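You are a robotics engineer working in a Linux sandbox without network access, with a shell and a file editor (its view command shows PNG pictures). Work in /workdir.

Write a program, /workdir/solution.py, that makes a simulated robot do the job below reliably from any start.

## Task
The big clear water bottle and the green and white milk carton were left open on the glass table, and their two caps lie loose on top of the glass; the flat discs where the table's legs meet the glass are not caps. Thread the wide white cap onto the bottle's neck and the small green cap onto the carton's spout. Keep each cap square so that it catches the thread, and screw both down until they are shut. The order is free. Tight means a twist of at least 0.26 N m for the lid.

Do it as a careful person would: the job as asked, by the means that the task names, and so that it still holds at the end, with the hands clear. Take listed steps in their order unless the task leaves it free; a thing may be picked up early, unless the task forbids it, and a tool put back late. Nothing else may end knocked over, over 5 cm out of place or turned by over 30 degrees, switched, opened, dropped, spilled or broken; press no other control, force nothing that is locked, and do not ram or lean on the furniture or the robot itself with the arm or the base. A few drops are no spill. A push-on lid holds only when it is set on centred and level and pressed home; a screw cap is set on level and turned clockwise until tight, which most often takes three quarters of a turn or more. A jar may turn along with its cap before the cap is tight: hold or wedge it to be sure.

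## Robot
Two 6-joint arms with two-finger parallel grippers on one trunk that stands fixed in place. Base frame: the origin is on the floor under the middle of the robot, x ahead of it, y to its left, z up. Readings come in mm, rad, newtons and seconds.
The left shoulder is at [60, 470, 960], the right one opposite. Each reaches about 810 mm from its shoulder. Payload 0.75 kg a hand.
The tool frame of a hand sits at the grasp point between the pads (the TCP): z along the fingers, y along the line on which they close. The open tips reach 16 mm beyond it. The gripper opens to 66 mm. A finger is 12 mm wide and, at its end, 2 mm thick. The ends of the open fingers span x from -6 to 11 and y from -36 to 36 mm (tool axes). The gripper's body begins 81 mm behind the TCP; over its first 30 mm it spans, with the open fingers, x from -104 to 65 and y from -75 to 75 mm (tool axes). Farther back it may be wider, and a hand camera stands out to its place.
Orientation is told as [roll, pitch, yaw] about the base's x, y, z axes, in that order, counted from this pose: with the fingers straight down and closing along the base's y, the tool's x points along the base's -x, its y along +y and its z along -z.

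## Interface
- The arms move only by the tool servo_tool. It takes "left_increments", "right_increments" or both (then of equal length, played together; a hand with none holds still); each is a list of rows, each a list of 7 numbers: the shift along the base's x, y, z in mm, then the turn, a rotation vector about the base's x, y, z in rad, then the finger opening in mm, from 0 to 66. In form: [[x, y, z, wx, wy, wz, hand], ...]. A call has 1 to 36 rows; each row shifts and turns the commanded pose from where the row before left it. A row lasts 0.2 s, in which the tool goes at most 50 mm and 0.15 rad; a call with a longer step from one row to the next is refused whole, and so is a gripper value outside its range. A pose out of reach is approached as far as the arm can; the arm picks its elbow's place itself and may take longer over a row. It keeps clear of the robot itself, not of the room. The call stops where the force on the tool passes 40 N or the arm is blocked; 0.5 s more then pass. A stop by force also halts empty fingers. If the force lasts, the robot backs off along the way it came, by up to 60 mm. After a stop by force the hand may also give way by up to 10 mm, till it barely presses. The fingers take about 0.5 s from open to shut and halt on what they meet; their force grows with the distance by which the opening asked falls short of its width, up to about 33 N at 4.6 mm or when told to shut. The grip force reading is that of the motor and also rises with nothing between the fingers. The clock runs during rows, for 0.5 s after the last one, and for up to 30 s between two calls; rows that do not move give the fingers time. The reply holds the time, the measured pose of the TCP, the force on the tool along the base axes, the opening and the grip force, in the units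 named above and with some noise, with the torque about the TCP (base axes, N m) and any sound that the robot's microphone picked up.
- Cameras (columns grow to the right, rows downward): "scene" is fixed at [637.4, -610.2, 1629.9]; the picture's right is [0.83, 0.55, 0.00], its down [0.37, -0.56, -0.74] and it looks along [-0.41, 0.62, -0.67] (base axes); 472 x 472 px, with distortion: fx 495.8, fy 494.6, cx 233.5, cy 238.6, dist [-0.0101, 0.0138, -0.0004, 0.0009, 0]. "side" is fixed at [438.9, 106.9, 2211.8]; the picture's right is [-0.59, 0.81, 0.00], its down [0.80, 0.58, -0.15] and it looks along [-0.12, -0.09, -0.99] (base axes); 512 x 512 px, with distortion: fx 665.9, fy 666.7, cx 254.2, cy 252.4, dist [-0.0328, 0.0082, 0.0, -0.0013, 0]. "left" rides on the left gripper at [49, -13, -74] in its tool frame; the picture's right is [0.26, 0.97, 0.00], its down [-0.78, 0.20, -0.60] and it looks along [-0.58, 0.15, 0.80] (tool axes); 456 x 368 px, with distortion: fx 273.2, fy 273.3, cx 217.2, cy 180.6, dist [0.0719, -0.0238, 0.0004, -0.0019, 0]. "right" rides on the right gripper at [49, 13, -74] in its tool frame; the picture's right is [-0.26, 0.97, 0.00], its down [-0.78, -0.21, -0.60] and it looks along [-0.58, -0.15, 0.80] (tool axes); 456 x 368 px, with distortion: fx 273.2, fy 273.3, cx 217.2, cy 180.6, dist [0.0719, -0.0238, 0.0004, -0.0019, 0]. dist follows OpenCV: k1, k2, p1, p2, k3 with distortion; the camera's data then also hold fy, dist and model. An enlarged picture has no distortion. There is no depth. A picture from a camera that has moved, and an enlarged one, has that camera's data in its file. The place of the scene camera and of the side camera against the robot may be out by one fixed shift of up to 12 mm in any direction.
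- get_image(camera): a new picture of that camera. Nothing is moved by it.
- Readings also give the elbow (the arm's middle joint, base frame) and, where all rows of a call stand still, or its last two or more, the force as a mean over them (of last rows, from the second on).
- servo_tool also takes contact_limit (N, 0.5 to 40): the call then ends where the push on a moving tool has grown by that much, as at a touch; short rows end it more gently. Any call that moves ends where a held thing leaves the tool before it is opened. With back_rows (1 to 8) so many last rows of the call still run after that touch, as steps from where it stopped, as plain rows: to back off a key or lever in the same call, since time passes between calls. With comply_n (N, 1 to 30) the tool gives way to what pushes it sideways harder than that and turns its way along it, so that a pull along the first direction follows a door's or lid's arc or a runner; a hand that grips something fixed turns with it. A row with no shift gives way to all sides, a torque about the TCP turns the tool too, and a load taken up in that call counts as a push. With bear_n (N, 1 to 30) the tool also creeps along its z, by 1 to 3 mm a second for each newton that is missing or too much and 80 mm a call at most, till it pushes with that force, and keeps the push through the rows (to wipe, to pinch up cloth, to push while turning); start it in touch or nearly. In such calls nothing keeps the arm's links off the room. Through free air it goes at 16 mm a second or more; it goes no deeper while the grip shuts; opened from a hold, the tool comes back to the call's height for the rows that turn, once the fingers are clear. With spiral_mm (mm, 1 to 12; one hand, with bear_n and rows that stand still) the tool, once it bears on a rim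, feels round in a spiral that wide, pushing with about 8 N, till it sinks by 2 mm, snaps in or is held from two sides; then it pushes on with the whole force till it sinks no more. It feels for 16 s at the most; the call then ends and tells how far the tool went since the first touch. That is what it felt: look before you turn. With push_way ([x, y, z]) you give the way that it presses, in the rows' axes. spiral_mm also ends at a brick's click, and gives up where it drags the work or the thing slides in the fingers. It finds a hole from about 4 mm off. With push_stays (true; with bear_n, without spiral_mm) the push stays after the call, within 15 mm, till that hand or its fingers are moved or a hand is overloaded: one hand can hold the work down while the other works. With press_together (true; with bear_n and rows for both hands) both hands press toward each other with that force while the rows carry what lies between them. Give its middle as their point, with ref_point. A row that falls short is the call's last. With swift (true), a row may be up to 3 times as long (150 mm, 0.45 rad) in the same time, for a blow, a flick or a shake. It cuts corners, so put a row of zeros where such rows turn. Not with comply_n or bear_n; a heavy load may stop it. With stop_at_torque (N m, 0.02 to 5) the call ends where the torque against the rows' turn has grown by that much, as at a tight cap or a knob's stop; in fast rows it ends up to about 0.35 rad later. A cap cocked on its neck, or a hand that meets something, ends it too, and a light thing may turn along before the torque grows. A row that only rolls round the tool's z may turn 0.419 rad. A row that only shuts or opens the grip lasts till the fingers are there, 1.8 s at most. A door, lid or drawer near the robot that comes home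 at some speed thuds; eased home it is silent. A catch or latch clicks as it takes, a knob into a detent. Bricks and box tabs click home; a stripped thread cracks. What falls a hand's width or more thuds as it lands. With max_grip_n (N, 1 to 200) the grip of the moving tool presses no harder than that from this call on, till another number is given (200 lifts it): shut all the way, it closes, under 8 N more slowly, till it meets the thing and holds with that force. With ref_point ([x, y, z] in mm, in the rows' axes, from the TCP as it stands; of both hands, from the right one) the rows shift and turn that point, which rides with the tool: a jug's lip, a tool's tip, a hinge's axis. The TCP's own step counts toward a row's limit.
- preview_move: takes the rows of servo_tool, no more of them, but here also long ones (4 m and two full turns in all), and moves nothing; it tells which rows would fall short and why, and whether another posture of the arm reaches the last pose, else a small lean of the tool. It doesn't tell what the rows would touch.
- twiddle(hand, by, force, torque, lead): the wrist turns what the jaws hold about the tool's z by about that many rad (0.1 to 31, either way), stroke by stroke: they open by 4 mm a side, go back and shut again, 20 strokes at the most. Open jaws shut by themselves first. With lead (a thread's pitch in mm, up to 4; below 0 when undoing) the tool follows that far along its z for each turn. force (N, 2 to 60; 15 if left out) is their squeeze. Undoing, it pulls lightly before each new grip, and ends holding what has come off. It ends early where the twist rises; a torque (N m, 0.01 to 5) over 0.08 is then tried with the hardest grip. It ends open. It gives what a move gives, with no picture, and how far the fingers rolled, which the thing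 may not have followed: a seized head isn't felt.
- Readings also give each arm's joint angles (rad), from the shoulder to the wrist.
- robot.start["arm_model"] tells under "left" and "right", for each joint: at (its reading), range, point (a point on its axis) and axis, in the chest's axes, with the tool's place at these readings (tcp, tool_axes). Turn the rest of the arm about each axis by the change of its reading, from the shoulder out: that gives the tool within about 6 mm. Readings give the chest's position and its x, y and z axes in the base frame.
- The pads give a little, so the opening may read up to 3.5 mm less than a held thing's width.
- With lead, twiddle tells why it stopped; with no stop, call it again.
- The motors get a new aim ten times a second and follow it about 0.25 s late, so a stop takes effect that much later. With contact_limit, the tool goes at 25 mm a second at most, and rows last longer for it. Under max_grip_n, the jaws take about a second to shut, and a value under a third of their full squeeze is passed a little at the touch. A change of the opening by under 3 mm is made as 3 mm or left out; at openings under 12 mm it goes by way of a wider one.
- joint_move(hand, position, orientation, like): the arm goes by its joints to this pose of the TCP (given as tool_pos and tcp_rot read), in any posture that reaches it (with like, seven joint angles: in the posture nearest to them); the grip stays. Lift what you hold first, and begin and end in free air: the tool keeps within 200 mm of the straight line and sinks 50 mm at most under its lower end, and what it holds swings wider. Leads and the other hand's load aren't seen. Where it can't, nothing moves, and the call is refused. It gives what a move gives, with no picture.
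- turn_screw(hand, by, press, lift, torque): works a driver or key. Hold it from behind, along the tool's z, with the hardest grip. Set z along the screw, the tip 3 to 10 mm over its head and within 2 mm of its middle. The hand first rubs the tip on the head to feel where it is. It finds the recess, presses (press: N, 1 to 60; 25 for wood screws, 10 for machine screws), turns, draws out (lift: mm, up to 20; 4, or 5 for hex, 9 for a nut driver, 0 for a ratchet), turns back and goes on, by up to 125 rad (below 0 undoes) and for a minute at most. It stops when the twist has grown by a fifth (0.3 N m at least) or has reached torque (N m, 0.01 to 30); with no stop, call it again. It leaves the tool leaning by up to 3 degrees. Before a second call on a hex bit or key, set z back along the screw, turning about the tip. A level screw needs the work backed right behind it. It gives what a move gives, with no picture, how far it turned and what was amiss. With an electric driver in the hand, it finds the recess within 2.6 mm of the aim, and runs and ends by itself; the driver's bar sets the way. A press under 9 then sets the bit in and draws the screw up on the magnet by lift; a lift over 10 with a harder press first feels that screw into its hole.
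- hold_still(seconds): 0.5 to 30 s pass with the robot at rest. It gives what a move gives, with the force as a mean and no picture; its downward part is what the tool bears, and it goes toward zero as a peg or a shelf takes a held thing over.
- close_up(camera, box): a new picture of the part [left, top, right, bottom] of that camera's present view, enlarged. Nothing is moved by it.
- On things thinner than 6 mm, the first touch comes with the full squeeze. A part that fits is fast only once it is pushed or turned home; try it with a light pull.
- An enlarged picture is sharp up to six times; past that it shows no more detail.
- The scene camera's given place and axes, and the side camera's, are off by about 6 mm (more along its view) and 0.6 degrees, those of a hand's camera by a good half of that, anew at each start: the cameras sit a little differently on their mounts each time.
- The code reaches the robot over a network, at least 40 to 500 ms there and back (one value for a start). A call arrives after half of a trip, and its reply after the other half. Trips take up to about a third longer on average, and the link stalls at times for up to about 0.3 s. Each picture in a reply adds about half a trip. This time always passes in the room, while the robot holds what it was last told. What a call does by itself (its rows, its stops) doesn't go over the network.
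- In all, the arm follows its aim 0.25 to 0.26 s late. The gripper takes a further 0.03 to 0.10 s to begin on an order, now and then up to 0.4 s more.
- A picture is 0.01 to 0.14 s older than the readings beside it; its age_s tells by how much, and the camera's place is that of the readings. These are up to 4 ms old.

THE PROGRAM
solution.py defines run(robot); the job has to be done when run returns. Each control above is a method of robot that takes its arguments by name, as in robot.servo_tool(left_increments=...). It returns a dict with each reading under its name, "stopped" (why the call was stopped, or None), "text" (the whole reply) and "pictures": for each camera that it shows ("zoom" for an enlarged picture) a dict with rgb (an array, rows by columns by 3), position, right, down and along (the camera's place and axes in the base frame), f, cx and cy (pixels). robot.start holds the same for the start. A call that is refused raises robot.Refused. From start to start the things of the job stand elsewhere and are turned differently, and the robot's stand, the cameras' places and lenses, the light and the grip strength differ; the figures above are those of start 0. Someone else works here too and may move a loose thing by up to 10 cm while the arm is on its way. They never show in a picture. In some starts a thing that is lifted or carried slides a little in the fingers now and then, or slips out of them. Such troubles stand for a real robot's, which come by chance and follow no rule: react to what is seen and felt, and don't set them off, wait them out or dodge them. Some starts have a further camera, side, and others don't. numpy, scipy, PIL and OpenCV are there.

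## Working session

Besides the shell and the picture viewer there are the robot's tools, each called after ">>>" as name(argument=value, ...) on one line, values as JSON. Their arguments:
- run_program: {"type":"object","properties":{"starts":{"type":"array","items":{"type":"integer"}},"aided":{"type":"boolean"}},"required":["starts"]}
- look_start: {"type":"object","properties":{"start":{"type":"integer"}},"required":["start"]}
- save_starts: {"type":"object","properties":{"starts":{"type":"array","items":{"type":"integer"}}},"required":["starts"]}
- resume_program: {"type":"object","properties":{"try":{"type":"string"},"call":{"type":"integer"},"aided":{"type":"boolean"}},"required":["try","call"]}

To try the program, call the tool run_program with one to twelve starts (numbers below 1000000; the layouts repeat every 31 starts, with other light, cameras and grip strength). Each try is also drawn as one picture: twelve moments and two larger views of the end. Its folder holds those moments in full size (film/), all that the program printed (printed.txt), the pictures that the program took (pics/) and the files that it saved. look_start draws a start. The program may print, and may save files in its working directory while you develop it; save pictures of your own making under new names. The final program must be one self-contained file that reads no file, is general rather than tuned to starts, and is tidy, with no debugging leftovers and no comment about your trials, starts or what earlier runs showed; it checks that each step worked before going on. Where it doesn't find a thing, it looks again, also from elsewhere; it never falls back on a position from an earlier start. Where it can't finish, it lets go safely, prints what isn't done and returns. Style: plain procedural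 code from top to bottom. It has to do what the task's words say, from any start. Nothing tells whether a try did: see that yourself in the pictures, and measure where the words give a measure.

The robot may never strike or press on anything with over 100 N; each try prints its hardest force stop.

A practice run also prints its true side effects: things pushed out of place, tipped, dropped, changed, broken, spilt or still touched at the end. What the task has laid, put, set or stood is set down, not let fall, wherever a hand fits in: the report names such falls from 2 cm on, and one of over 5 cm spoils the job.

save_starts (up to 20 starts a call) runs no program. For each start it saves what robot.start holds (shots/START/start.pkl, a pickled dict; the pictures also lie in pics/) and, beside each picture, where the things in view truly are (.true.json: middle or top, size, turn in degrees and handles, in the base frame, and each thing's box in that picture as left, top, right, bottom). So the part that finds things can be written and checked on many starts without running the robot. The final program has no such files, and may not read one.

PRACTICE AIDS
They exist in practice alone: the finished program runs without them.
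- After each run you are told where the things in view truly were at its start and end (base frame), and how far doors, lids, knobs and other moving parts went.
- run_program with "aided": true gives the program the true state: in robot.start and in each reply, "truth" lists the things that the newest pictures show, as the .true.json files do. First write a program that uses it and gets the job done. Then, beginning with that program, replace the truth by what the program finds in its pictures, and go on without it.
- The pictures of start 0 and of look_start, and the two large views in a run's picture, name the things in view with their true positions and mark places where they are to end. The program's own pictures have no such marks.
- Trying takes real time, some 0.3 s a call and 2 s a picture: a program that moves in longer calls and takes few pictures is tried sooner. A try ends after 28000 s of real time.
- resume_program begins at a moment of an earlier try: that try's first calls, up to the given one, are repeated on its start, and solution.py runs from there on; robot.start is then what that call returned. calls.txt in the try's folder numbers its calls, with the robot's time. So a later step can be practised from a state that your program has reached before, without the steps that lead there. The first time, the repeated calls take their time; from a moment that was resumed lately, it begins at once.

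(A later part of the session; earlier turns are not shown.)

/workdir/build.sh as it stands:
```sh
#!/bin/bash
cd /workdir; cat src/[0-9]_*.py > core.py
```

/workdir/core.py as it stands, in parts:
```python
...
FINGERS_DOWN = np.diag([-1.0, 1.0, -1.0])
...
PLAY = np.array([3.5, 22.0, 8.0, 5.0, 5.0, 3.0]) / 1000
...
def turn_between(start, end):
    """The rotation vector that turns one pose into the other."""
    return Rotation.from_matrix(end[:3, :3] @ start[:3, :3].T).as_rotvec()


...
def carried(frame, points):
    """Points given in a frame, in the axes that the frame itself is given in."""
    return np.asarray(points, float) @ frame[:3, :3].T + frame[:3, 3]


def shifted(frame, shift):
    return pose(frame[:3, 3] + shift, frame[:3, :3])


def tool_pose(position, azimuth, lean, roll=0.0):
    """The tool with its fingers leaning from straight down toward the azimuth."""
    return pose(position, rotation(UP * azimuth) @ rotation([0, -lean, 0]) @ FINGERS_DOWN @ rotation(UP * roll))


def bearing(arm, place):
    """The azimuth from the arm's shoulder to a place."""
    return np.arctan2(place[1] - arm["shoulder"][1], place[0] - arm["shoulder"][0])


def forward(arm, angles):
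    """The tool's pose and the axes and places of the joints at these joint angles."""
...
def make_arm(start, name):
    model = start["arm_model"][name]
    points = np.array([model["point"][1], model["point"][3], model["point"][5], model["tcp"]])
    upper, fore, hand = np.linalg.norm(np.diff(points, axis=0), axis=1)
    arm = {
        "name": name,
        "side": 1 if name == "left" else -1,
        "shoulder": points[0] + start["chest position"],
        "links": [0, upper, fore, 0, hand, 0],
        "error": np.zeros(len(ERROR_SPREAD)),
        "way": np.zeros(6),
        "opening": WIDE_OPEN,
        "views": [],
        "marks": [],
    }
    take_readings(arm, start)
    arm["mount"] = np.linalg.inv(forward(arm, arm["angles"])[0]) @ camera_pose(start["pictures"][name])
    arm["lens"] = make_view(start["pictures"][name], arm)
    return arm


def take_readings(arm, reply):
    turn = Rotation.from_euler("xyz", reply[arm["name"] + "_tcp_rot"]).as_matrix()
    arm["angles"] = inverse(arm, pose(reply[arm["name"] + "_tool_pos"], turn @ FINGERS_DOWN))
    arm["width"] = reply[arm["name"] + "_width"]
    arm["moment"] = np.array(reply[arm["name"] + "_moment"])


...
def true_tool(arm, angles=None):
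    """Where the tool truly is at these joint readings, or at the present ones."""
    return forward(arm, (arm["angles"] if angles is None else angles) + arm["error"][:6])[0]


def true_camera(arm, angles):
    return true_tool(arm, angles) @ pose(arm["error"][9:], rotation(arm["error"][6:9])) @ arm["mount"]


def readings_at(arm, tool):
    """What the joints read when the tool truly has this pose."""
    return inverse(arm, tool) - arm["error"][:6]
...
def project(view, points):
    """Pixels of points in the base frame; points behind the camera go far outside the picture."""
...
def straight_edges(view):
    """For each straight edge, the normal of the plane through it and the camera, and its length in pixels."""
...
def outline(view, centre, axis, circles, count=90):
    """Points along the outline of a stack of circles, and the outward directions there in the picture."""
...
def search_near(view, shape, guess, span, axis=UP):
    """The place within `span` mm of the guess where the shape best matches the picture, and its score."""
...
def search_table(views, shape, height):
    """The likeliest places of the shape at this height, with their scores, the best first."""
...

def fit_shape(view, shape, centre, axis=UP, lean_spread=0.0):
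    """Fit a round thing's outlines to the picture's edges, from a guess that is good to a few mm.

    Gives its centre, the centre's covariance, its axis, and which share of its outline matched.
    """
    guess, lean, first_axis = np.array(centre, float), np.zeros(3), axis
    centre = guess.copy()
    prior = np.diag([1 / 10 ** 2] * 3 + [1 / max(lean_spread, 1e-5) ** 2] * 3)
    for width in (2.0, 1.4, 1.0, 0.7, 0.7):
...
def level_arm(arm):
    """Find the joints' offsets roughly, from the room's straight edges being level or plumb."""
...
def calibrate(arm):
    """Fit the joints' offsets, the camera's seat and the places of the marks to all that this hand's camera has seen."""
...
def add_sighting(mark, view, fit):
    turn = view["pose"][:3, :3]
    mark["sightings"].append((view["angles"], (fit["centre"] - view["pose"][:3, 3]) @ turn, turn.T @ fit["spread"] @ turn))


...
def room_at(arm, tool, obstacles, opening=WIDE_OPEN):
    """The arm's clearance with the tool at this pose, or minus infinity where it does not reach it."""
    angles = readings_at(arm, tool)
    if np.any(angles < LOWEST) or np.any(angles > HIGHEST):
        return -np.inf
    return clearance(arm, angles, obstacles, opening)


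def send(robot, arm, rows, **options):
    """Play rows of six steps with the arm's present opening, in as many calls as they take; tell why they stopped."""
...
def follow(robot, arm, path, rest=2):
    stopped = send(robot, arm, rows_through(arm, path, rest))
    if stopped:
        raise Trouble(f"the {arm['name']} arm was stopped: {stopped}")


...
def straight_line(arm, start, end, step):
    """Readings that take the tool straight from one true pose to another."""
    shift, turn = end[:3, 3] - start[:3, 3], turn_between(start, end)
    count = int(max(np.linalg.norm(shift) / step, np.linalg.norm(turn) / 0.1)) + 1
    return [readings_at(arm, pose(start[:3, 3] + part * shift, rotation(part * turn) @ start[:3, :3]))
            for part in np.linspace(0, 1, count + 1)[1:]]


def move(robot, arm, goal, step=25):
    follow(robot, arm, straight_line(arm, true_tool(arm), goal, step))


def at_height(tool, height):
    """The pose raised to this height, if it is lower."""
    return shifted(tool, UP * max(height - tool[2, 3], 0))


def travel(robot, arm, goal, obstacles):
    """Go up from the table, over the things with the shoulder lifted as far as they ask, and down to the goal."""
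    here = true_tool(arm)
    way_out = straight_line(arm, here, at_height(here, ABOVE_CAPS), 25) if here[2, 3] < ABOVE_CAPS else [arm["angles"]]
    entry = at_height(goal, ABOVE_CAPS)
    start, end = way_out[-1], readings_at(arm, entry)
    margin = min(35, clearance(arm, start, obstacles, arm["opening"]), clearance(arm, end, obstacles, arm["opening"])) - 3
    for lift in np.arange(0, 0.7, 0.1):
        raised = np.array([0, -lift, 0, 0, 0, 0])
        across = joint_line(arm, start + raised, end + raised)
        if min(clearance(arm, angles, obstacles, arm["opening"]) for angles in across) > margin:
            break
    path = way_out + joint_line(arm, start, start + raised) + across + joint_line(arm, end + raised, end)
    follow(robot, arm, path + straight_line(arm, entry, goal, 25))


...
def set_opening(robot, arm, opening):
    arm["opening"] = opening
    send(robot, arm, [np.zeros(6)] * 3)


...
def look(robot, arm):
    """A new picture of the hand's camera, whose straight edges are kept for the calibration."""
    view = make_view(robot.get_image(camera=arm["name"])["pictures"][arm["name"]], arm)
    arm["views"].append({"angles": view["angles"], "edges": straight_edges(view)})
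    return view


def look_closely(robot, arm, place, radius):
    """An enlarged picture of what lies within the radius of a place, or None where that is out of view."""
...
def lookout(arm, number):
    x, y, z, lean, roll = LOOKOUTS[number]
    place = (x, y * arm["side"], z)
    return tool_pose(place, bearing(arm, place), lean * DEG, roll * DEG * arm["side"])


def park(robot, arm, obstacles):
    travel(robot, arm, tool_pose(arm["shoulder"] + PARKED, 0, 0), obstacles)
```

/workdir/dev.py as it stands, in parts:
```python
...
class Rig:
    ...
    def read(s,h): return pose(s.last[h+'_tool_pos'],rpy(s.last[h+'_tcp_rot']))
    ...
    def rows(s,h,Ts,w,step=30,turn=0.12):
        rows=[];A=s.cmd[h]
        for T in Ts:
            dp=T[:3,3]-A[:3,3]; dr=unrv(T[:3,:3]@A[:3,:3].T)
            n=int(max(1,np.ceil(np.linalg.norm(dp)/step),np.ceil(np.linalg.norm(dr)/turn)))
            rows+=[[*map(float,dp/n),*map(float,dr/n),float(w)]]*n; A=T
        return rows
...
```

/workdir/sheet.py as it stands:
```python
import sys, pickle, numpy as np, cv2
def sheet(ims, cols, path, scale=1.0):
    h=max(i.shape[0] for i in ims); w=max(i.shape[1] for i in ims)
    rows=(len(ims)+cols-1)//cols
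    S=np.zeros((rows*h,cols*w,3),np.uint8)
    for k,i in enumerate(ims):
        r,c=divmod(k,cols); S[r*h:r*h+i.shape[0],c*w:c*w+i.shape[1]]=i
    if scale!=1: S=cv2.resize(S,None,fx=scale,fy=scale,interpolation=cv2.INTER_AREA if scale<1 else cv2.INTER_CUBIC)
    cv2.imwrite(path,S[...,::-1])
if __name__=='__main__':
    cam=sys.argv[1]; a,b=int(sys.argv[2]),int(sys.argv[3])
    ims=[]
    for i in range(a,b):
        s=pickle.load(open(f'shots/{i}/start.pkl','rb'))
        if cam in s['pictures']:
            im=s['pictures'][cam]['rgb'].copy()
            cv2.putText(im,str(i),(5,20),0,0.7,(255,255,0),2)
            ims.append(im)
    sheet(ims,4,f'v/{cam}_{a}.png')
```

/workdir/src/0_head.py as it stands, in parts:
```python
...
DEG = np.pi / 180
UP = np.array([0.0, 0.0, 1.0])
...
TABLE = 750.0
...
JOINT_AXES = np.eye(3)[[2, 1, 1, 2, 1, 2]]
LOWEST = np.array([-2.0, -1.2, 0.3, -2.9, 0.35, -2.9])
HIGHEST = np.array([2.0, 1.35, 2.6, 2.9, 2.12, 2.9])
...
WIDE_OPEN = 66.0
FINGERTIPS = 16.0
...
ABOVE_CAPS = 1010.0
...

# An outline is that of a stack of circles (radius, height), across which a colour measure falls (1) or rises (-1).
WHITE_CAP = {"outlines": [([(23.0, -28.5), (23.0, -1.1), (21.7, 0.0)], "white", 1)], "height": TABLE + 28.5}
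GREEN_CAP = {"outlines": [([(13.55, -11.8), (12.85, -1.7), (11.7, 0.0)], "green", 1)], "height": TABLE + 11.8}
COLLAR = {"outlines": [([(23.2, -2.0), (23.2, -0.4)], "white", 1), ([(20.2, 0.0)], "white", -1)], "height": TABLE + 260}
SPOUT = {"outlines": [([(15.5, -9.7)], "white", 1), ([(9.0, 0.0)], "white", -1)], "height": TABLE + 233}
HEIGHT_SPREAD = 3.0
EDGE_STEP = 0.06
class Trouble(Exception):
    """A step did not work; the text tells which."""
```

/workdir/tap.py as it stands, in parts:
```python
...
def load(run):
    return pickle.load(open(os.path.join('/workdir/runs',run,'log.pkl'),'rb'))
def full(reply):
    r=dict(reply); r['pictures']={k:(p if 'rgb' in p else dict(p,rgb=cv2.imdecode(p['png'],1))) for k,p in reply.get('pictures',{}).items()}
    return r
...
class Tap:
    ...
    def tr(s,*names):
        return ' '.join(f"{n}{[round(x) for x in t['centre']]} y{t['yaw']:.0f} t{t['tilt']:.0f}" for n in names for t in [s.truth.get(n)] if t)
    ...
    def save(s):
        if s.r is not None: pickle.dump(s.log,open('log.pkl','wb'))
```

```bash
cd /workdir && python - <<'EOF'
s=open('src/0_head.py').read()
s=s.replace('''SPOUT = {"outlines": [([(15.5, -9.7)], "white", 1), ([(9.0, 0.0)], "white", -1)], "height": TABLE + 233}
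''','''SPOUT = {"outlines": [([(15.5, -9.7)], "white", 1), ([(15.5, -9.7)], "green", -1), ([(9.0, 0.0)], "white", -1)],
         "height": TABLE + 233}

# rim: the mouth's height over the neck's mark. body: cylinders (radius, top) that cover the vessel.
# pinch: where along the tool's z the cap is held. tip_gap: how far the fingertips stay above the cap's foot.
CARTON = {"name": "carton", "cap": GREEN_CAP, "neck": SPOUT, "cap_height": 11.8, "cap_width": 27.0, "rim": 0.0,
          "body": [(49, 978), (16, 992)], "opening": 45.0, "pinch": 11.0, "tip_gap": 1.5}
BOTTLE = {"name": "bottle", "cap": WHITE_CAP, "neck": COLLAR, "cap_height": 28.5, "cap_width": 46.0, "rim": 28.0,
          "body": [(75, 955), (58, 975), (42, 995), (24, 1046)], "opening": WIDE_OPEN, "pinch": 3.0, "tip_gap": 4.0}
IN_SIGHT = np.array([8.0, 0.0, 95.0])
BACK_OFF = 45.0
''')
open('src/0_head.py','w').write(s)
s=open('src/1_geometry.py').read()
s=s.replace('''        "views": [],''','''        "held": None,
        "views": [],''')
open('src/1_geometry.py','w').write(s)
s=open('src/4_motion.py').read()
s=s.replace('''    follow(robot, arm, path + straight_line(arm, entry, goal, 25))
''','''    follow(robot, arm, path)
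    if goal[2, 3] < ABOVE_CAPS:
        settle(robot, arm, entry, 2.0, 15.0)
        move(robot, arm, goal)
''')
open('src/4_motion.py','w').write(s)
EOF
cat >> src/5_looking.py <<'EOF'


def survey(robot, arm, obstacles, count=3):
    """Pictures of the table from above, with the arm levelled by them."""
    views = []
    for number in range(count):
        travel(robot, arm, lookout(arm, number), obstacles)
        views.append(look(robot, arm))
    if not arm["marks"]:
        level_arm(arm)
    calibrate(arm)
    for view in views:
        view["pose"] = true_camera(arm, view["angles"])
    return views


def width_of(shape):
    return max(radius for circles, _, _ in shape["outlines"] for radius, _ in circles)


def measure(robot, arm, shape, guess, span):
    """Fit the shape in an enlarged picture, within `span` mm of the guess; None where it is not there."""
    view = look_closely(robot, arm, guess - 5 * UP, 1.25 * width_of(shape) + span + 5)
    if view is None:
        return None
    if arm["held"]:
        circles = [(radius + 2, height) for radius, height in arm["held"]["shape"]["outlines"][0][0]]
        tool = true_tool(arm, view["angles"])
        points = outline(view, carried(tool, arm["held"]["centre"]), tool[:3, :3] @ arm["held"]["axis"], circles)[0]
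        cv2.fillConvexPoly(view["free"], project(view, points).astype(np.int32), 0.0)
    fit = fit_shape(view, shape, search_near(view, shape, guess, span)[0])
    fit["view"] = view
    return fit if fit["match"] > 0.45 and fit["seen"] > 0.3 and abs(fit["centre"][2] - guess[2]) < span / 2 + 3 else None


def sight(robot, arm, mark, span):
    """Measure a mark once more and improve the calibration by it; tell whether it was there."""
    fit = measure(robot, arm, mark["shape"], mark["place"], span)
    if fit is None:
        return False
    add_sighting(mark, fit["view"], fit)
    if not any(mark is known for known in arm["marks"]):
        arm["marks"].append(mark)
    calibrate(arm)
    return True


def new_mark(shape, place):
    return {"shape": shape, "place": np.array(place, float), "sightings": []}


def sighting_pose(place, azimuth, lean, roll=0.0):
    """The tool's pose that has this place well in the camera's view, clear of the fingers and of a held cap."""
    tool = tool_pose(place, azimuth, lean, roll)
    return shifted(tool, -tool[:3, :3] @ IN_SIGHT)


def study_neck(robot, arm, shape, guess, obstacles):
    """Look at a neck from several sides, which also shows how the camera sits on the hand."""
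    mark = new_mark(shape, guess)
    for least_lean, swing, roll in STUDIES:
        azimuth = bearing(arm, mark["place"]) + swing * DEG
        poses = [sighting_pose(mark["place"], azimuth, lean * DEG, roll * DEG * arm["side"]) for lean in range(least_lean, 70, 5)]
        poses = [tool for tool in poses if room_at(arm, tool, obstacles) > 25]
        if poses:
            travel(robot, arm, poses[0], obstacles)
            look(robot, arm)
            sight(robot, arm, mark, 25 if not mark["sightings"] else 12)
    if len(mark["sightings"]) < 3:
        raise Trouble("the neck was not seen well enough")
    return mark
EOF
cat > src/6_job.py <<'EOF'


# ---------------------------------------------------------------- handling the caps

def body_of(job, place):
    return [(place[0], place[1], radius, top) for radius, top in job["body"]]


def grip_pose(job, top, azimuth, lean):
    """The tool's pose that pinches a level cap with its top here, as low as the fingertips may go."""
    hang = (FINGERTIPS - job["pinch"]) * np.cos(lean) + 6 * abs(np.sin(lean))
    tool = tool_pose(top - UP * (job["cap_height"] - job["tip_gap"] - hang), azimuth, lean)
    return shifted(tool, -job["pinch"] * tool[:3, 2])


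def backed_off(tool, distance=BACK_OFF):
    return shifted(tool, -distance * tool[:3, 2])


def pick_room(arm, job, top, azimuth, lean, obstacles):
    """The least clearance on the way down to a cap on the table."""
    grip = grip_pose(job, top, azimuth, lean)
    hover = backed_off(grip)
    way = [grip] + [at_height(hover, height) for height in np.linspace(hover[2, 3], ABOVE_CAPS, 6)]
    return min(room_at(arm, tool, obstacles, job["opening"]) for tool in way)


def stroke_range(arm, job, neck, lean, obstacles):
    """The widest range of azimuths, first and last, through which the hand can turn a cap on this neck clockwise."""
    azimuths = bearing(arm, neck) + np.arange(180, -181, -5) * DEG
    tops = [neck + UP * (job["rim"] + rise) for rise in (job["cap_height"] + 12, 0)]
    free = [all(room_at(arm, grip_pose(job, top, azimuth, lean), obstacles, job["opening"]) > 8 for top in tops) for azimuth in azimuths]
    changes = np.flatnonzero(np.diff(np.r_[0, free, 0])).reshape(-1, 2)
    if not len(changes):
        return 0.0, 0.0
    first, last = changes[np.argmax(changes[:, 1] - changes[:, 0])]
    return azimuths[first], azimuths[last - 1]


def plan_pick(arm, job, top, neck, obstacles, others):
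    """The best way to take the cap so that it can be set on the neck: its merit, azimuth and lean."""
    best = (-np.inf, 0.0, 0.0)
    for lean in np.array([0, -10, 15, -20, 20, 25, 30, 35, 40, 45, 50]) * DEG:
        first, last = stroke_range(arm, job, neck, lean, others)
        if first - last < 55 * DEG:
            continue
        azimuths = np.arange(0, 360, 10) * DEG
        rooms = np.array([pick_room(arm, job, top, azimuth, lean, obstacles) for azimuth in azimuths])
        rooms = np.where(np.isfinite(np.roll(rooms, 1) + np.roll(rooms, -1)), rooms, rooms - 10)
        merit = min(rooms.max(), 18) - abs(lean) / DEG / 5 - 5 * (lean != 0) - 8 * (first - last < 80 * DEG)
        best = max(best, (merit, azimuths[rooms.argmax()], lean))
    return best


def close_on_cap(robot, arm, job, mark, azimuth, lean):
    """From the backed-off pose, go round the cap and shut the fingers on it."""
    grip = grip_pose(job, mark["place"], azimuth, lean)
    move(robot, arm, backed_off(grip, 14), 8)
    settle(robot, arm, backed_off(grip, 10), 1.0, 3.0)
    move(robot, arm, shifted(grip, 2 * UP), 4)
    settle(robot, arm, grip, 0.4, 0.7)
    set_opening(robot, arm, 0.0)
    tool = np.linalg.inv(true_tool(arm))
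    arm["held"] = {"shape": job["cap"], "centre": carried(tool, mark["place"]) * [1, 0, 1], "axis": tool[:3, :3] @ UP}
EOF
python - <<'EOF'
s=open('src/0_head.py').read()
s=s.replace("\n# An outline is","""
# Views of a neck, in degrees: the hand's least lean, its azimuth from the arm's, and its roll.
STUDIES = [(0, 0, 130), (35, 25, 60), (0, 0, -130), (35, -25, -30), (0, 0, 0)]

# An outline is""")
open('src/0_head.py','w').write(s)
EOF
./build.sh
cat > hooks.py <<'EOF'
"""Development only: prints what the steps of core do."""
import core, numpy as np, cv2, time
from core import *
def hook(R,verbose=True,shots=None):
    def wrap(name,after):
        f=getattr(core,name); f=getattr(f,'plain',f)
        def g(*a,**k):
            n=R.n; t=time.process_time(); r=f(*a,**k); after(r,R.n-n,time.process_time()-t,*a,**k); return r
        g.plain=f; setattr(core,name,g)
    def say(*a): print(f'[{R.n}|{R.state["time_s"]:.0f}]',*a)
    def settle(r,n,t,robot,arm,goal,*a,**k):
        T=true_tool(arm); say('settle',r,n,T[:3,3]-goal[:3,3],turn_between(goal,T)/DEG)
    if verbose: wrap('settle',settle)
    last={}
    def fit(r,n,t,view,shape,*a,**k):
        last['fit']=r
        if shots is not None:
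            im=view['rgb'].copy(); im[view['free']<0.5]//=2; P,N,res,w,sc=r['debug']
            for p,nn,rr,ww in zip(project(view,P),N,res,w):
                cv2.circle(im,tuple((p*16).astype(int)),14,(255,0,0),-1,cv2.LINE_AA,4)
                if ww>0.2: cv2.circle(im,tuple(((p+nn*rr*sc)*16).astype(int)),14,(0,255,255),-1,cv2.LINE_AA,4)
            cv2.putText(im,f"{R.n} m{r['match']:.2f} s{r['seen']:.2f}",(3,16),0,0.55,(255,255,0),1); shots.append((R.n,im))
    wrap('fit_shape',fit)
    def measure(r,n,t,robot,arm,shape,guess,span,*a,**k):
        f=last.pop('fit',None)
        say('measure',round(shape['height']),'ok' if r else 'NO',*([f['centre'],f['centre']-guess,'m%.2f s%.2f'%(f['match'],f['seen'])] if f else []))
    wrap('measure',measure)
    wrap('study_neck',lambda r,n,t,robot,arm,*a:say('neck',r['place'],'err',arm['error'][:9]/DEG,arm['error'][9:]))
    wrap('plan_pick',lambda r,n,t,arm,*a:say('plan',arm['name'],round(r[0],1),round(r[1]/DEG),round(r[2]/DEG),'%.1fs'%t))
    return say,wrap
EOF
cat > solution.py <<'EOF'
import sys; sys.path.insert(0,'/workdir')
from tap import *
import core as C
from core import *
from hooks import hook
def prog(R):
    say,_=hook(R)
    arms={h:make_arm(R.start,h) for h in('left','right')}
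    for arm in arms.values(): v=arm['lens']; arm['views'].append({'angles':v['angles'],'edges':straight_edges(v)})
    park(R,arms['right'],[]); arm=arms['left']; job=CARTON
    views=survey(R,arm,[])
    P={k:search_table(views,s,s['height'])[0][0] for k,s in dict(gc=GREEN_CAP,b=COLLAR,c=SPOUT).items()}; say(P)
    others=body_of(BOTTLE,P['b'])
    neck=C.study_neck(R,arm,SPOUT,P['c'],others+body_of(job,P['c']))
    obst=others+body_of(job,neck['place'])
    for v in views: v['pose']=true_camera(arm,v['angles'])
    cap=new_mark(GREEN_CAP,search_table(views,GREEN_CAP,GREEN_CAP['height'])[0][0])
    _,az,lean=C.plan_pick(arm,job,cap['place'],neck['place'],obst,others)
    arm['opening']=job['opening']
    travel(R,arm,backed_off(grip_pose(job,cap['place'],az,lean)),obst)
    look(R,arm); sight(R,arm,cap,12); say(arm['error'][:9]/DEG,arm['error'][9:],cap['place'],neck['place'])
    close_on_cap(R,arm,job,cap,az,lean); say(arm['held']['centre'],arm['held']['axis'],arm['width'],R.tr('gc'))
    def inhand():
        T=true_tool(arm); H=arm['held']; v=look_closely(R,arm,carried(T,H['centre']),30)
        f=C.fit_shape(v,job['cap'],carried(T,H['centre']),T[:3,:3]@H['axis'],5*DEG); Ti=np.linalg.inv(T)
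        say('inhand',carried(Ti,f['centre']),Ti[:3,:3]@f['axis'],f['match'],f['seen'],arm['width'],R.tr('gc'))
    inhand()
    move(R,arm,backed_off(true_tool(arm)),10); inhand()
    a0,a1=stroke_range(arm,job,neck['place'],lean,others); say(a0/DEG,a1/DEG)
    az=min(a0,(a0+a1)/2+140*DEG)
    travel(R,arm,sighting_pose(neck['place'],az,lean),obst); inhand(); sight(R,arm,neck,8)
    def on(rise):
        T=tool_pose(neck['place']+UP*(job['rim']+job['cap_height']+rise),az,lean); return shifted(T,-T[:3,:3]@arm['held']['centre'])
    move(R,arm,on(14),12); C.settle(R,arm,on(10),1,3); C.settle(R,arm,on(4),0.4,1.5); say(R.tr('gc','carton'))
    for rise in (1.5,-1,-3.5,-6):
        move(R,arm,on(rise),3); T=true_tool(arm); say(rise,T[:3,3]-on(0)[:3,3],R.state['left_force'],R.tr('gc','carton'))
    R.close_up(camera='left',box=[114,50,342,234])
    return locals()
def run(robot):
    R=Tap(robot)
    try: prog(R)
    finally: R.save()
EOF
```

```text
(no output)
```

>>> run_program(starts=[3], aided=true)

```text
start 3: the program crashed; ended at 74 s after 41 calls; force stops 1, the hardest at 40 N; side effects: none; picture: runs/012_start3/film.png
truly, at the start (base frame, mm): big water bottle middle [430.0, 0.0, 894.0], turned -90.0 degrees; milk carton middle [467.0, 146.0, 866.0], turned -35.0 degrees; lid middle [310.0, -130.0, 764.0], turned -90.0 degrees; lid middle [290.0, 100.0, 755.0], turned -90.0 degrees
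truly, at the end (base frame, mm): big water bottle middle [430.0, 0.0, 894.0], turned -90.0 degrees; milk carton middle [467.0, 146.0, 866.0], turned -35.0 degrees; lid middle [290.0, 100.0, 755.0], turned -90.0 degrees; lid middle [310.0, -130.0, 764.0], turned -90.0 degrees
[8|21] {'gc': array([292. ,  98. , 761.8]), 'b': array([ 432.,   -4., 1010.]), 'c': array([468., 142., 983.])}
[11|26] measure 983 ok [466.98 144.84 987.38] [-1.02  2.84  4.38] m0.99 s1.00
[14|32] measure 983 ok [460.29 143.48 983.18] [-8.76 -1.95 -0.92] m0.76 s1.00
[17|38] measure 983 ok [465.11 144.68 984.5 ] [-0.48 -0.53  0.08] m0.90 s1.00
[20|44] measure 983 ok [464.45 145.29 982.94] [-1.3   0.03 -1.37] m0.77 s1.00
[23|48] measure 983 ok [467.05 145.04 983.12] [ 0.1  -0.62  0.09] m0.99 s1.00
[23|48] neck [467.12 145.47 982.93] err [ 1.18  0.16 -0.04 -3.22  0.39  0.2  -0.21  0.13  0.  ] [-4.5   2.88  3.55]
[23|48] plan left 18.0 80 0 0.6s
[26|56] settle True 2 [0.18 0.91 0.23] [-0.05  0.04 -0.03]
[29|59] measure 762 ok [289.12  98.06 755.44] [-2.88  0.06 -6.36] m0.96 s1.00
[29|59] [ 1.13  0.07 -0.16 -3.18  0.58  0.16 -0.18  0.09  0.  ] [-4.51  2.95  2.66] [289.02  97.62 757.75] [466.37 145.63 985.01]
[36|68] settle True 6 [-0.18 -0.11 -1.11] [ 0.26 -0.17 -0.17]
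Traceback (most recent call last):
  File "solution.py", line 41, in run
    try: prog(R)
         ~~~~^^^
  File "solution.py", line 22, in prog
    close_on_cap(R,arm,job,cap,az,lean); say(arm['held']['centre'],arm['held']['axis'],arm['width'],R.tr('gc'))
    ~~~~~~~~~~~~^^^^^^^^^^^^^^^^^^^^^^^
  File "/workdir/core.py", line 724, in close_on_cap
    settle(robot, arm, grip, 0.4, 0.7)
    ~~~~~~^^^^^^^^^^^^^^^^^^^^^^^^^^^^
  File "/workdir/hooks.py", line 8, in g
    n=R.n; t=time.process_time(); r=f(*a,**k); after(r,R.n-n,time.process_time()-t,*a,**k); return r
                                    ~^^^^^^^^
  File "/workdir/core.py", line 552, in settle
    follow(robot, arm, [wanted + np.sign(asked) * push], rest=1)
    ~~~~~~^^^^^^^^^^^^^^^^^^^^^^^^^^^^^^^^^^^^^^^^^^^^^^^^^^^^^^
  File "/workdir/core.py", line 497, in follow
    raise Trouble(f"the {arm['name']} arm was stopped: {stopped}")
core.Trouble: the left arm was stopped: stopped in row 2 (left hand): the force on the tool passed its limit at 40 N (the readings are from after the stop); the commanded pose is now the measured one
```

```bash
cd /workdir && cat > calls.py <<'EOF'
from tap import *
import sys
from core import *
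log=load(sys.argv[1]); a,b=int(sys.argv[2]),int(sys.argv[3]); arms={h:make_arm(log[0][2],h) for h in('left','right')}
for n,(m,k,r) in enumerate(log):
    if m!='servo_tool': 
        if a<=n<=b: print(n,m)
        continue
    h='left' if 'left_increments' in k else 'right'; rows=np.array(k[h+'_increments']); q0=arms[h]['angles']; take_readings(arms[h],r)
    if a<=n<=b: print(n,h[0],len(rows),rows[:,:3].sum(0),np.array(r[h+'_tool_pos']),'dq',((arms[h]['angles']-q0)*1000).round(1),'F',np.array(r[h+'_force']),'M',np.array(r[h+'_moment']),r[h+'_width'],(r['stopped'] or '')[:60],{x:y for x,y in k.items() if 'incr' not in x} or '')
EOF
python calls.py 012_start3 24 41
```

```text
24 l 21 [-177.99  -43.63  -52.47] [ 292.4   99.  1015.6] dq [ -352.   -336.6   765.5    19.4  -295.  -2429.8] F [ 11.5 -19.3   5.9] M [ 0.46  0.12 -0.01] 45.0  
25 l 2 [ 4.21  0.4  -4.28] [ 294.3   98.6 1011.8] dq [ 10.6 -35.2  63.3 -16.  -85.6  -4.9] F [  9.9 -19.3   5.1] M [0.42 0.08 0.  ] 45.0  
26 l 2 [  1.8   -3.34 -12.84] [ 294.6   99.  1011.5] dq [ 4.4  0.7 -0.3 -7.4  1.2 13.8] F [-4.7  7.8 -2.1] M [-0.19 -0.24  0.01] 45.0  
27 l 10 [  -7.45    1.79 -201.45] [288.5  99.7 814.5] dq [  -4.2  223.9  352.3   -5.  -572.5   -1.7] F [ 1.9 -4.6  5.9] M [ 0.43  0.2  -0.04] 45.0  
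28 get_image
29 close_up
30 l 7 [  4.26  -6.81 -33.88] [291.   98.2 776. ] dq [ -0.1  85.8   5.4  13.8 -93.8  -3.8] F [-6.4 10.7  5.6] M [0.33 0.28 0.1 ] 45.0  
31 l 2 [-2.85 -2.57 -2.51] [287.8  96.4 773.9] dq [-5.2  4.4  0.5 -9.2 -4.7 -8.3] F [-6.5 12.2  4.6] M [ 0.42  0.16 -0.1 ] 45.0  
32 l 2 [ 3.81  0.65 -0.14] [290.5  95.4 773.8] dq [ 4.8  3.6 -6.6 -1.8 -1.5  4.9] F [-8.3 12.8  4.8] M [ 0.14 -0.04 -0.01] 45.0  
33 l 2 [-2.41  0.16 13.21] [289.1  98.5 772.4] dq [ 0.3 -1.1  8.6  1.5  0.7  9.2] F [  9.9 -14.3  -7.8] M [0.2  0.19 0.12] 45.0  
34 l 2 [ 2.75 -7.14  4.45] [289.6  93.4 776.1] dq [ -6.6  -0.6 -15.4   4.7   8.7  -9.2] F [ 2.2 -4.6 -6.7] M [ 0.35  0.09 -0.03] 45.0  
35 l 2 [ -4.6   12.66 -22.12] [289.7  96.5 771.7] dq [  7.6   2.8  14.2 -10.5 -18.6  -0.1] F [ 0.4 -2.7  5.7] M [ 0.25  0.03 -0.06] 45.0  
36 l 2 [  4.02 -10.45  21.26] [289.1  96.  772.5] dq [-6.5  1.6 -6.6 13.7 11.7 -3.3] F [-1.6  3.9 -8.4] M [-0.46 -0.12  0.05] 45.0  
37 l 4 [ -4.36  10.2  -26.42] [289.4  96.3 767.6] dq [  3.8   8.2   5.8  -7.6 -19.5   7.1] F [ 1.7 -4.2 10.6] M [ 0.41  0.48 -0.1 ] 45.2  
38 l 2 [ 0.2  -6.39 -1.17] [289.9  95.8 767.6] dq [ 0.8  3.8 -7.7 -1.6  8.5  8.2] F [-3.6  8.4 15.6] M [ 0.58  0.51 -0.22] 45.5  
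39 l 2 [-2.68  5.55 -6.84] [289.9  95.8 767.6] dq [-0.7 -2.7  5.4  2.5 -8.4 -0.6] F [ 4.1 -2.1 23.4] M [ 0.55  1.09 -0.26] 45.7  
40 l 2 [ 1.71 -4.02 -2.3 ] [290.4  95.6 767.7] dq [-0.2 -0.8  1.3  3.3 -3.8 -3.6] F [-7.2 17.6 29.3] M [ 0.47  1.04 -0.37] 46.3  
41 l 2 [-2.9   0.49 -5.34] [289.5  95.9 767.8] dq [-1.7  0.4 -1.4  0.6  6.1 -3.9] F [-2.5  5.  -0.2] M [-0.4  -0.12  0.02] 45.2 stopped in row 2 (left hand): the force on the tool passed i 
```

```bash
cd /workdir && cat > solution.py <<'EOF'
import sys; sys.path.insert(0,'/workdir')
from tap import *
import core as C
from core import *
from hooks import hook
def prog(R):
    say,_=hook(R,False); rng=np.random.default_rng(1); W=[]; S=[]
    arms={h:make_arm(R.start,h) for h in('left','right')}
    for arm in arms.values(): v=arm['lens']; arm['views'].append({'angles':v['angles'],'edges':straight_edges(v)})
    def walk(arm,T,tag):
        q=readings_at(arm,T); F=forward(arm,q)[0]; eul=Rotation.from_matrix(F[:3,:3]@FINGERS_DOWN.T).as_euler('xyz')
        r=R.joint_move(hand=arm['name'],position=[float(x) for x in F[:3,3]],orientation=[float(x) for x in eul]); take_readings(arm,r); c=q.copy(); W.append((tag,c.copy(),arm['angles'].copy(),R.state[arm['name']+'_force']))
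        d=np.ones(6)
        for k in range(36):
            d=np.where(rng.random(6)<0.3,-d,d); d=np.where(np.abs(c-q)>PLAY*1.5+0.012,-np.sign(c-q),d)
            n=c+d*rng.random(6)*(PLAY*1.2+0.002)*(rng.random(6)<0.8); A,B=forward(arm,c)[0],forward(arm,n)[0]
            send(R,arm,[np.r_[B[:3,3]-A[:3,3],turn_between(A,B)],np.zeros(6)]); c=n; W.append((tag,c.copy(),arm['angles'].copy(),R.state[arm['name']+'_force']))
        arm['way']=np.zeros(6)
    def shots(arm,name,shape,place,obst,specs):
        for dist,lean,swing,roll in specs:
            for l in range(lean,70,5):
                T=tool_pose(place,bearing(arm,place)+swing*DEG,l*DEG,roll*DEG); T=shifted(T,-T[:3,:3]@[0,0,dist])
                if room_at(arm,T,obst)>22 and (T[2,3]>1010 or all(room_at(arm,at_height(T,z),obst)>20 for z in np.linspace(T[2,3],1010,5))): break
            else: continue
            travel(R,arm,T,obst); look(R,arm); look_closely(R,arm,place-5*UP,1.25*width_of(shape)+14); S.append((arm['name'],name,R.n))
    try:
        park(R,arms['right'],[]); arm=arms['left']
        views=survey(R,arm,[])
        P={k:search_table(views,s,s['height'])[0][0] for k,s in dict(gc=GREEN_CAP,wc=WHITE_CAP,b=COLLAR,c=SPOUT).items()}; say(P)
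        obst=body_of(BOTTLE,P['b'])+body_of(CARTON,P['c'])
        shots(arm,'spout',SPOUT,P['c'],obst,[(45,0,0,130),(200,0,0,130),(120,40,40,60),(45,0,0,-130),(60,45,-40,-30),(45,0,0,0),(200,0,0,0)])
        walk(arm,tool_pose(P['c']+UP*45,bearing(arm,P['c']),0),'spout')
        shots(arm,'gc',GREEN_CAP,P['gc'],obst,[(260,0,0,0),(260,0,0,120),(140,0,0,120),(45,0,0,120),(45,0,0,-120),(45,25,50,0),(140,25,50,0),(45,0,0,120)])
        _,az,lean=C.plan_pick(arm,CARTON,P['gc'],P['c'],obst,obst[:4]); 
        G=tool_pose(P['gc']+UP*50,az,0); travel(R,arm,G,obst); walk(arm,G,'table')
        park(R,arm,obst); arm=arms['right']; survey(R,arm,obst)
        shots(arm,'ring',COLLAR,P['b'],obst,[(80,0,0,130),(200,0,0,130),(120,40,30,60),(80,0,0,-130),(90,45,-30,-30),(80,0,0,0),(200,0,0,0)])
        walk(arm,tool_pose(P['b']+UP*75,bearing(arm,P['b'])+20*DEG,38*DEG),'bottle')
        shots(arm,'wc',WHITE_CAP,P['wc'],obst,[(260,0,0,0),(260,0,0,120),(140,0,0,0),(55,0,0,0),(55,0,0,-120),(55,30,30,0),(140,30,30,0)])
        park(R,arm,obst)
    finally: pickle.dump((W,S),open('ws.pkl','wb'))
def run(robot):
    R=Tap(robot)
    try: prog(R)
    finally: R.save()
EOF
```

```text
(no output)
```

>>> run_program(starts=[3], aided=true)

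```text
start 3: the program crashed; ended at 56 s after 27 calls; force stops 1, the hardest at 40 N; side effects: none; picture: runs/013_start3/film.png
truly, at the start (base frame, mm): big water bottle middle [430.0, 0.0, 894.0], turned -90.0 degrees; milk carton middle [467.0, 146.0, 866.0], turned -35.0 degrees; lid middle [310.0, -130.0, 764.0], turned -90.0 degrees; lid middle [290.0, 100.0, 755.0], turned -90.0 degrees
truly, at the end (base frame, mm): big water bottle middle [430.0, 0.0, 894.0], turned -90.0 degrees; milk carton middle [467.0, 146.0, 866.0], turned -35.0 degrees; lid middle [290.0, 100.0, 755.0], turned -90.0 degrees; lid middle [310.0, -130.0, 764.0], turned -90.0 degrees
[8|21] {'gc': array([292. ,  98. , 761.8]), 'wc': array([ 314. , -134. ,  778.5]), 'b': array([ 432.,   -4., 1010.]), 'c': array([470., 142., 983.])}
Traceback (most recent call last):
  File "solution.py", line 44, in run
    try: prog(R)
         ~~~~^^^
  File "solution.py", line 31, in prog
    shots(arm,'spout',SPOUT,P['c'],obst,[(45,0,0,130),(200,0,0,130),(120,40,40,60),(45,0,0,-130),(60,45,-40,-30),(45,0,0,0),(200,0,0,0)])
    ~~~~~^^^^^^^^^^^^^^^^^^^^^^^^^^^^^^^^^^^^^^^^^^^^^^^^^^^^^^^^^^^^^^^^^^^^^^^^^^^^^^^^^^^^^^^^^^^^^^^^^^^^^^^^^^^^^^^^^^^^^^^^^^^^^^^^
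  File "solution.py", line 25, in shots
    travel(R,arm,T,obst); look(R,arm); look_closely(R,arm,place-5*UP,1.25*width_of(shape)+14); S.append((arm['name'],name,R.n))
    ~~~~~~^^^^^^^^^^^^^^
  File "/workdir/core.py", line 537, in travel
    follow(robot, arm, path)
    ~~~~~~^^^^^^^^^^^^^^^^^^
  File "/workdir/core.py", line 497, in follow
    raise Trouble(f"the {arm['name']} arm was stopped: {stopped}")
core.Trouble: the left arm was stopped: stopped in row 5 (left hand): the force on the tool passed its limit at 40 N (the readings are from after the stop); the commanded pose is now the measured one
```

```bash
cd /workdir && python calls.py 013_start3 9 27; python - <<'EOF'
from tap import *
from core import *
log=load('013_start3'); arm=make_arm(log[0][2],'left'); 
for m,k,r in log[:27]:
    if 'left_tool_pos' in r: take_readings(arm,r)
print(arm['angles']); print(np.array(log[27][1]['left_increments'])[:8]); take_readings(arm,log[27][2]); print(arm['angles']); print(log[27][2]['text'])
EOF
```

```text
9 l 16 [  69.97 -189.2  -294.36] [ 473.1  147.4 1020.3] dq [-290.1  978.7 -607.7   14.8  586.5 -338. ] F [-16.8  13.4  -7.8] M [-0.29 -0.21 -0.07] 66.1  
10 get_image
11 close_up
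12 l 11 [-41.34  37.2  174.98] [ 439.1  177.7 1182.5] dq [   9.1 -261.7 -106.3   -9.9   86.6    9.4] F [ 23.4 -20.3  20.6] M [0.33 0.34 0.04] 66.1  
13 get_image
14 close_up
15 l 22 [ -38.66  -37.5  -107.16] [ 396.4  144.3 1077.3] dq [ -354.4  -283.9   933.4   652.4  -661.  -2419.8] F [  8.9 -14.    5.4] M [0.25 0.29 0.29] 66.1  
16 get_image
17 close_up
18 l 27 [ 82.73   1.6  -63.4 ] [ 476.1  148.4 1024.4] dq [  350.5   611.8  -961.   -641.7   673.  -2132.6] F [-26.4  21.  -12.6] M [-0.22 -0.4   0.  ] 66.1  
19 get_image
20 close_up
21 l 30 [-12.54  41.28  -5.43] [ 464.6  192.4 1023.8] dq [ 313.8 -524.7 1030.9 -783.7 -820.7 3065.4] F [0.2 0.3 5.7] M [-0.07  0.39 -0.27] 66.1  
22 get_image
23 close_up
24 l 15 [ 10.41 -46.97   7.14] [ 475.4  144.1 1027.7] dq [-322.7  500.4 -997.9  787.9  782.3 -769.8] F [-21.   17.1  -8.7] M [-0.04 -0.11  0.03] 66.1  
25 get_image
26 close_up
27 l 10 [-42.84  39.75 163.91] [ 471.2  149.8 1056.6] dq [  7.1 -66.1  19.6 -10.   -4.4  -0.8] F [-1.5  1.2  2.7] M [ 0.23  0.36 -0.04] 66.1 stopped in row 5 (left hand): the force on the tool passed i 
[-0.68  0.9   0.41  0.05  1.84  0.02]
[[  0.     0.     0.     0.     0.     0.    66.  ]
 [  0.     0.     0.     0.     0.     0.    66.  ]
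 [ -6.46   7.94  46.91  -0.06  -0.06   0.01  66.  ]
 [ -6.98   6.34  30.51  -0.04  -0.04   0.    66.  ]
 [ -8.42   7.44  29.74  -0.04  -0.04   0.    66.  ]
 [ -9.82   8.51  28.86  -0.04  -0.04   0.    66.  ]
 [-11.17   9.52  27.88  -0.04  -0.04   0.    66.  ]
 [  0.     0.     0.     0.     0.     0.    66.  ]]
[-0.67  0.84  0.43  0.04  1.84  0.02]
time_s: 55.7
left_tool_pos: [471.2, 149.8, 1056.6]
left_tcp_rot: [0.035, -0.042, -0.686]
left_force: [-1.5, 1.2, 2.7]
left_moment: [0.23, 0.36, -0.04]
left_width: 66.1
left_grasp_force: 0.0
left_joint angles: [0.675, 0.641, 0.0, 0.623, -0.035, 1.836, -0.021]
left_elbow: [237.2, 328.0, 1165.0]
right_tool_pos: [296.9, -472.9, 1166.5]
right_tcp_rot: [0.016, -0.005, -0.003]
right_force: [-1.4, -0.1, -1.2]
right_moment: [0.09, 0.09, 0.04]
right_width: 66.1
right_grasp_force: 0.1
right_joint angles: [-0.024, -0.346, 0.0, 1.562, 0.016, 1.92, -0.017]
right_elbow: [15.1, -469.0, 1262.2]
left joints allow a turn about the tool's z of: [2.967, -2.967]
chest position: [-0.1, 0.0, 959.9]
chest axes: [[1.0, 0.0001, 0.0], [-0.0001, 1.0, 0.0], [0.0, 0.0, 1.0]]
stops so far: 1, the hardest at 40 N
stopped in row 5 (left hand): the force on the tool passed its limit at 40 N (the readings are from after the stop); the commanded pose is now the measured one
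```

```bash
cd /workdir && sed -i 's/LOWEST = np.array(\[-2.0, -1.2, 0.3,/LOWEST = np.array([-2.0, -1.2, 0.55,/' src/0_head.py && ./build.sh && sed -i "s/walk(arm,tool_pose(P\['c'\]+UP\*45,bearing(arm,P\['c'\]),0),'spout')/G=tool_pose(P['c']+UP*50,bearing(arm,P['c']),8*DEG); travel(R,arm,G,obst); walk(arm,G,'spout')/; s/walk(arm,tool_pose(P\['b'\]+UP\*75,bearing(arm,P\['b'\])+20\*DEG,38\*DEG),'bottle')/G=tool_pose(P['b']+UP*75,bearing(arm,P['b'])+20*DEG,38*DEG); travel(R,arm,G,obst); walk(arm,G,'bottle')/" solution.py && grep -n "walk(arm" solution.py | cut -c1-200
```

```text
10:    def walk(arm,T,tag):
32:        G=tool_pose(P['c']+UP*50,bearing(arm,P['c']),8*DEG); travel(R,arm,G,obst); walk(arm,G,'spout')
35:        G=tool_pose(P['gc']+UP*50,az,0); travel(R,arm,G,obst); walk(arm,G,'table')
38:        G=tool_pose(P['b']+UP*75,bearing(arm,P['b'])+20*DEG,38*DEG); travel(R,arm,G,obst); walk(arm,G,'bottle')
```

>>> run_program(starts=[3,15,13], aided=true)

```text
start 3: the program ran to its end; ended at 366 s after 241 calls; force stops 0; side effects: none; picture: runs/014_start3/film.png
truly, at the start (base frame, mm): big water bottle middle [430.0, 0.0, 894.0], turned -90.0 degrees; milk carton middle [467.0, 146.0, 866.0], turned -35.0 degrees; lid middle [310.0, -130.0, 764.0], turned -90.0 degrees; lid middle [290.0, 100.0, 755.0], turned -90.0 degrees
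truly, at the end (base frame, mm): big water bottle middle [430.0, 0.0, 894.0], turned -90.0 degrees; milk carton middle [467.0, 146.0, 866.0], turned -35.0 degrees
[8|21] {'gc': array([290. ,  96. , 761.8]), 'wc': array([ 312. , -138. ,  778.5]), 'b': array([ 432.,   -4., 1010.]), 'c': array([468., 142., 983.])}
[98|153] plan left 18.0 80 0 0.7s

start 15: the program ran to its end; ended at 354 s after 245 calls; force stops 0; side effects: none; picture: runs/014_start15/film.png
truly, at the start (base frame, mm): big water bottle middle [430.0, 0.0, 894.0], turned -90.0 degrees; milk carton middle [510.0, 250.0, 866.0], turned -143.0 degrees; lid middle [310.0, -130.0, 764.0], turned -90.0 degrees; lid middle [290.0, 100.0, 755.0], turned -90.0 degrees
truly, at the end (base frame, mm): big water bottle middle [430.0, 0.0, 894.0], turned -90.0 degrees; milk carton middle [510.0, 250.0, 866.0], turned -143.0 degrees
[8|20] {'gc': array([290. ,  92. , 761.8]), 'wc': array([ 312. , -146. ,  778.5]), 'b': array([ 430.,   -6., 1010.]), 'c': array([508., 240., 983.])}
[100|149] plan left 18.0 80 0 0.7s

start 13: the program ran to its end; ended at 359 s after 241 calls; force stops 0; side effects: none; picture: runs/014_start13/film.png
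truly, at the start (base frame, mm): big water bottle middle [430.0, -50.0, 894.0], turned -90.0 degrees; milk carton middle [442.0, 211.0, 866.0], turned 167.0 degrees; lid middle [310.0, -180.0, 764.0], turned -90.0 degrees; lid middle [290.0, 50.0, 755.0], turned -90.0 degrees
truly, at the end (base frame, mm): big water bottle middle [430.0, -50.0, 894.0], turned -90.0 degrees; milk carton middle [442.0, 211.0, 866.0], turned 167.0 degrees
[8|21] {'gc': array([302. ,  56. , 761.8]), 'wc': array([ 324. , -176. ,  778.5]), 'b': array([ 442.,  -44., 1010.]), 'c': array([456., 218., 983.])}
[98|150] plan left 18.0 90 0 0.7s
```

```bash
cd /workdir && cat > walk.py <<'EOF'
import pickle,numpy as np,cv2
np.set_printoptions(precision=1,suppress=True,linewidth=200)
from sheet import sheet
ims=[]
for s in (3,15):
  W,S=pickle.load(open(f'runs/014_start{s}/ws.pkl','rb'))
  for tag in('spout','table','bottle'):
    c=np.array([w[1] for w in W if w[0]==tag])*1000; m=np.array([w[2] for w in W if w[0]==tag])*1000
    for j in range(6):
        im=np.full((250,300,3),255,np.uint8); x=c[:,j]-c[:,j].mean(); y=m[:,j]-c[:,j].mean(); k=110/max(np.abs(x).max(),np.abs(y).max())
        P=np.c_[150+k*x,125-k*y].astype(np.int32); cv2.line(im,(30,245),(270,5),(200,200,200)); cv2.polylines(im,[P],False,(0,0,200),1,cv2.LINE_AA)
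        for p in P: cv2.circle(im,tuple(map(int,p)),2,(200,0,0),-1)
        cv2.putText(im,f'{s} {tag} j{j+1} +-{110/k:.0f} [{(m-c)[:,j].min():.0f},{(m-c)[:,j].max():.0f}]',(3,14),0,0.5,(0,0,0),1); ims.append(im)
sheet(ims,6,'v/a.png')
EOF
python walk.py
```

```text
(no output)
```

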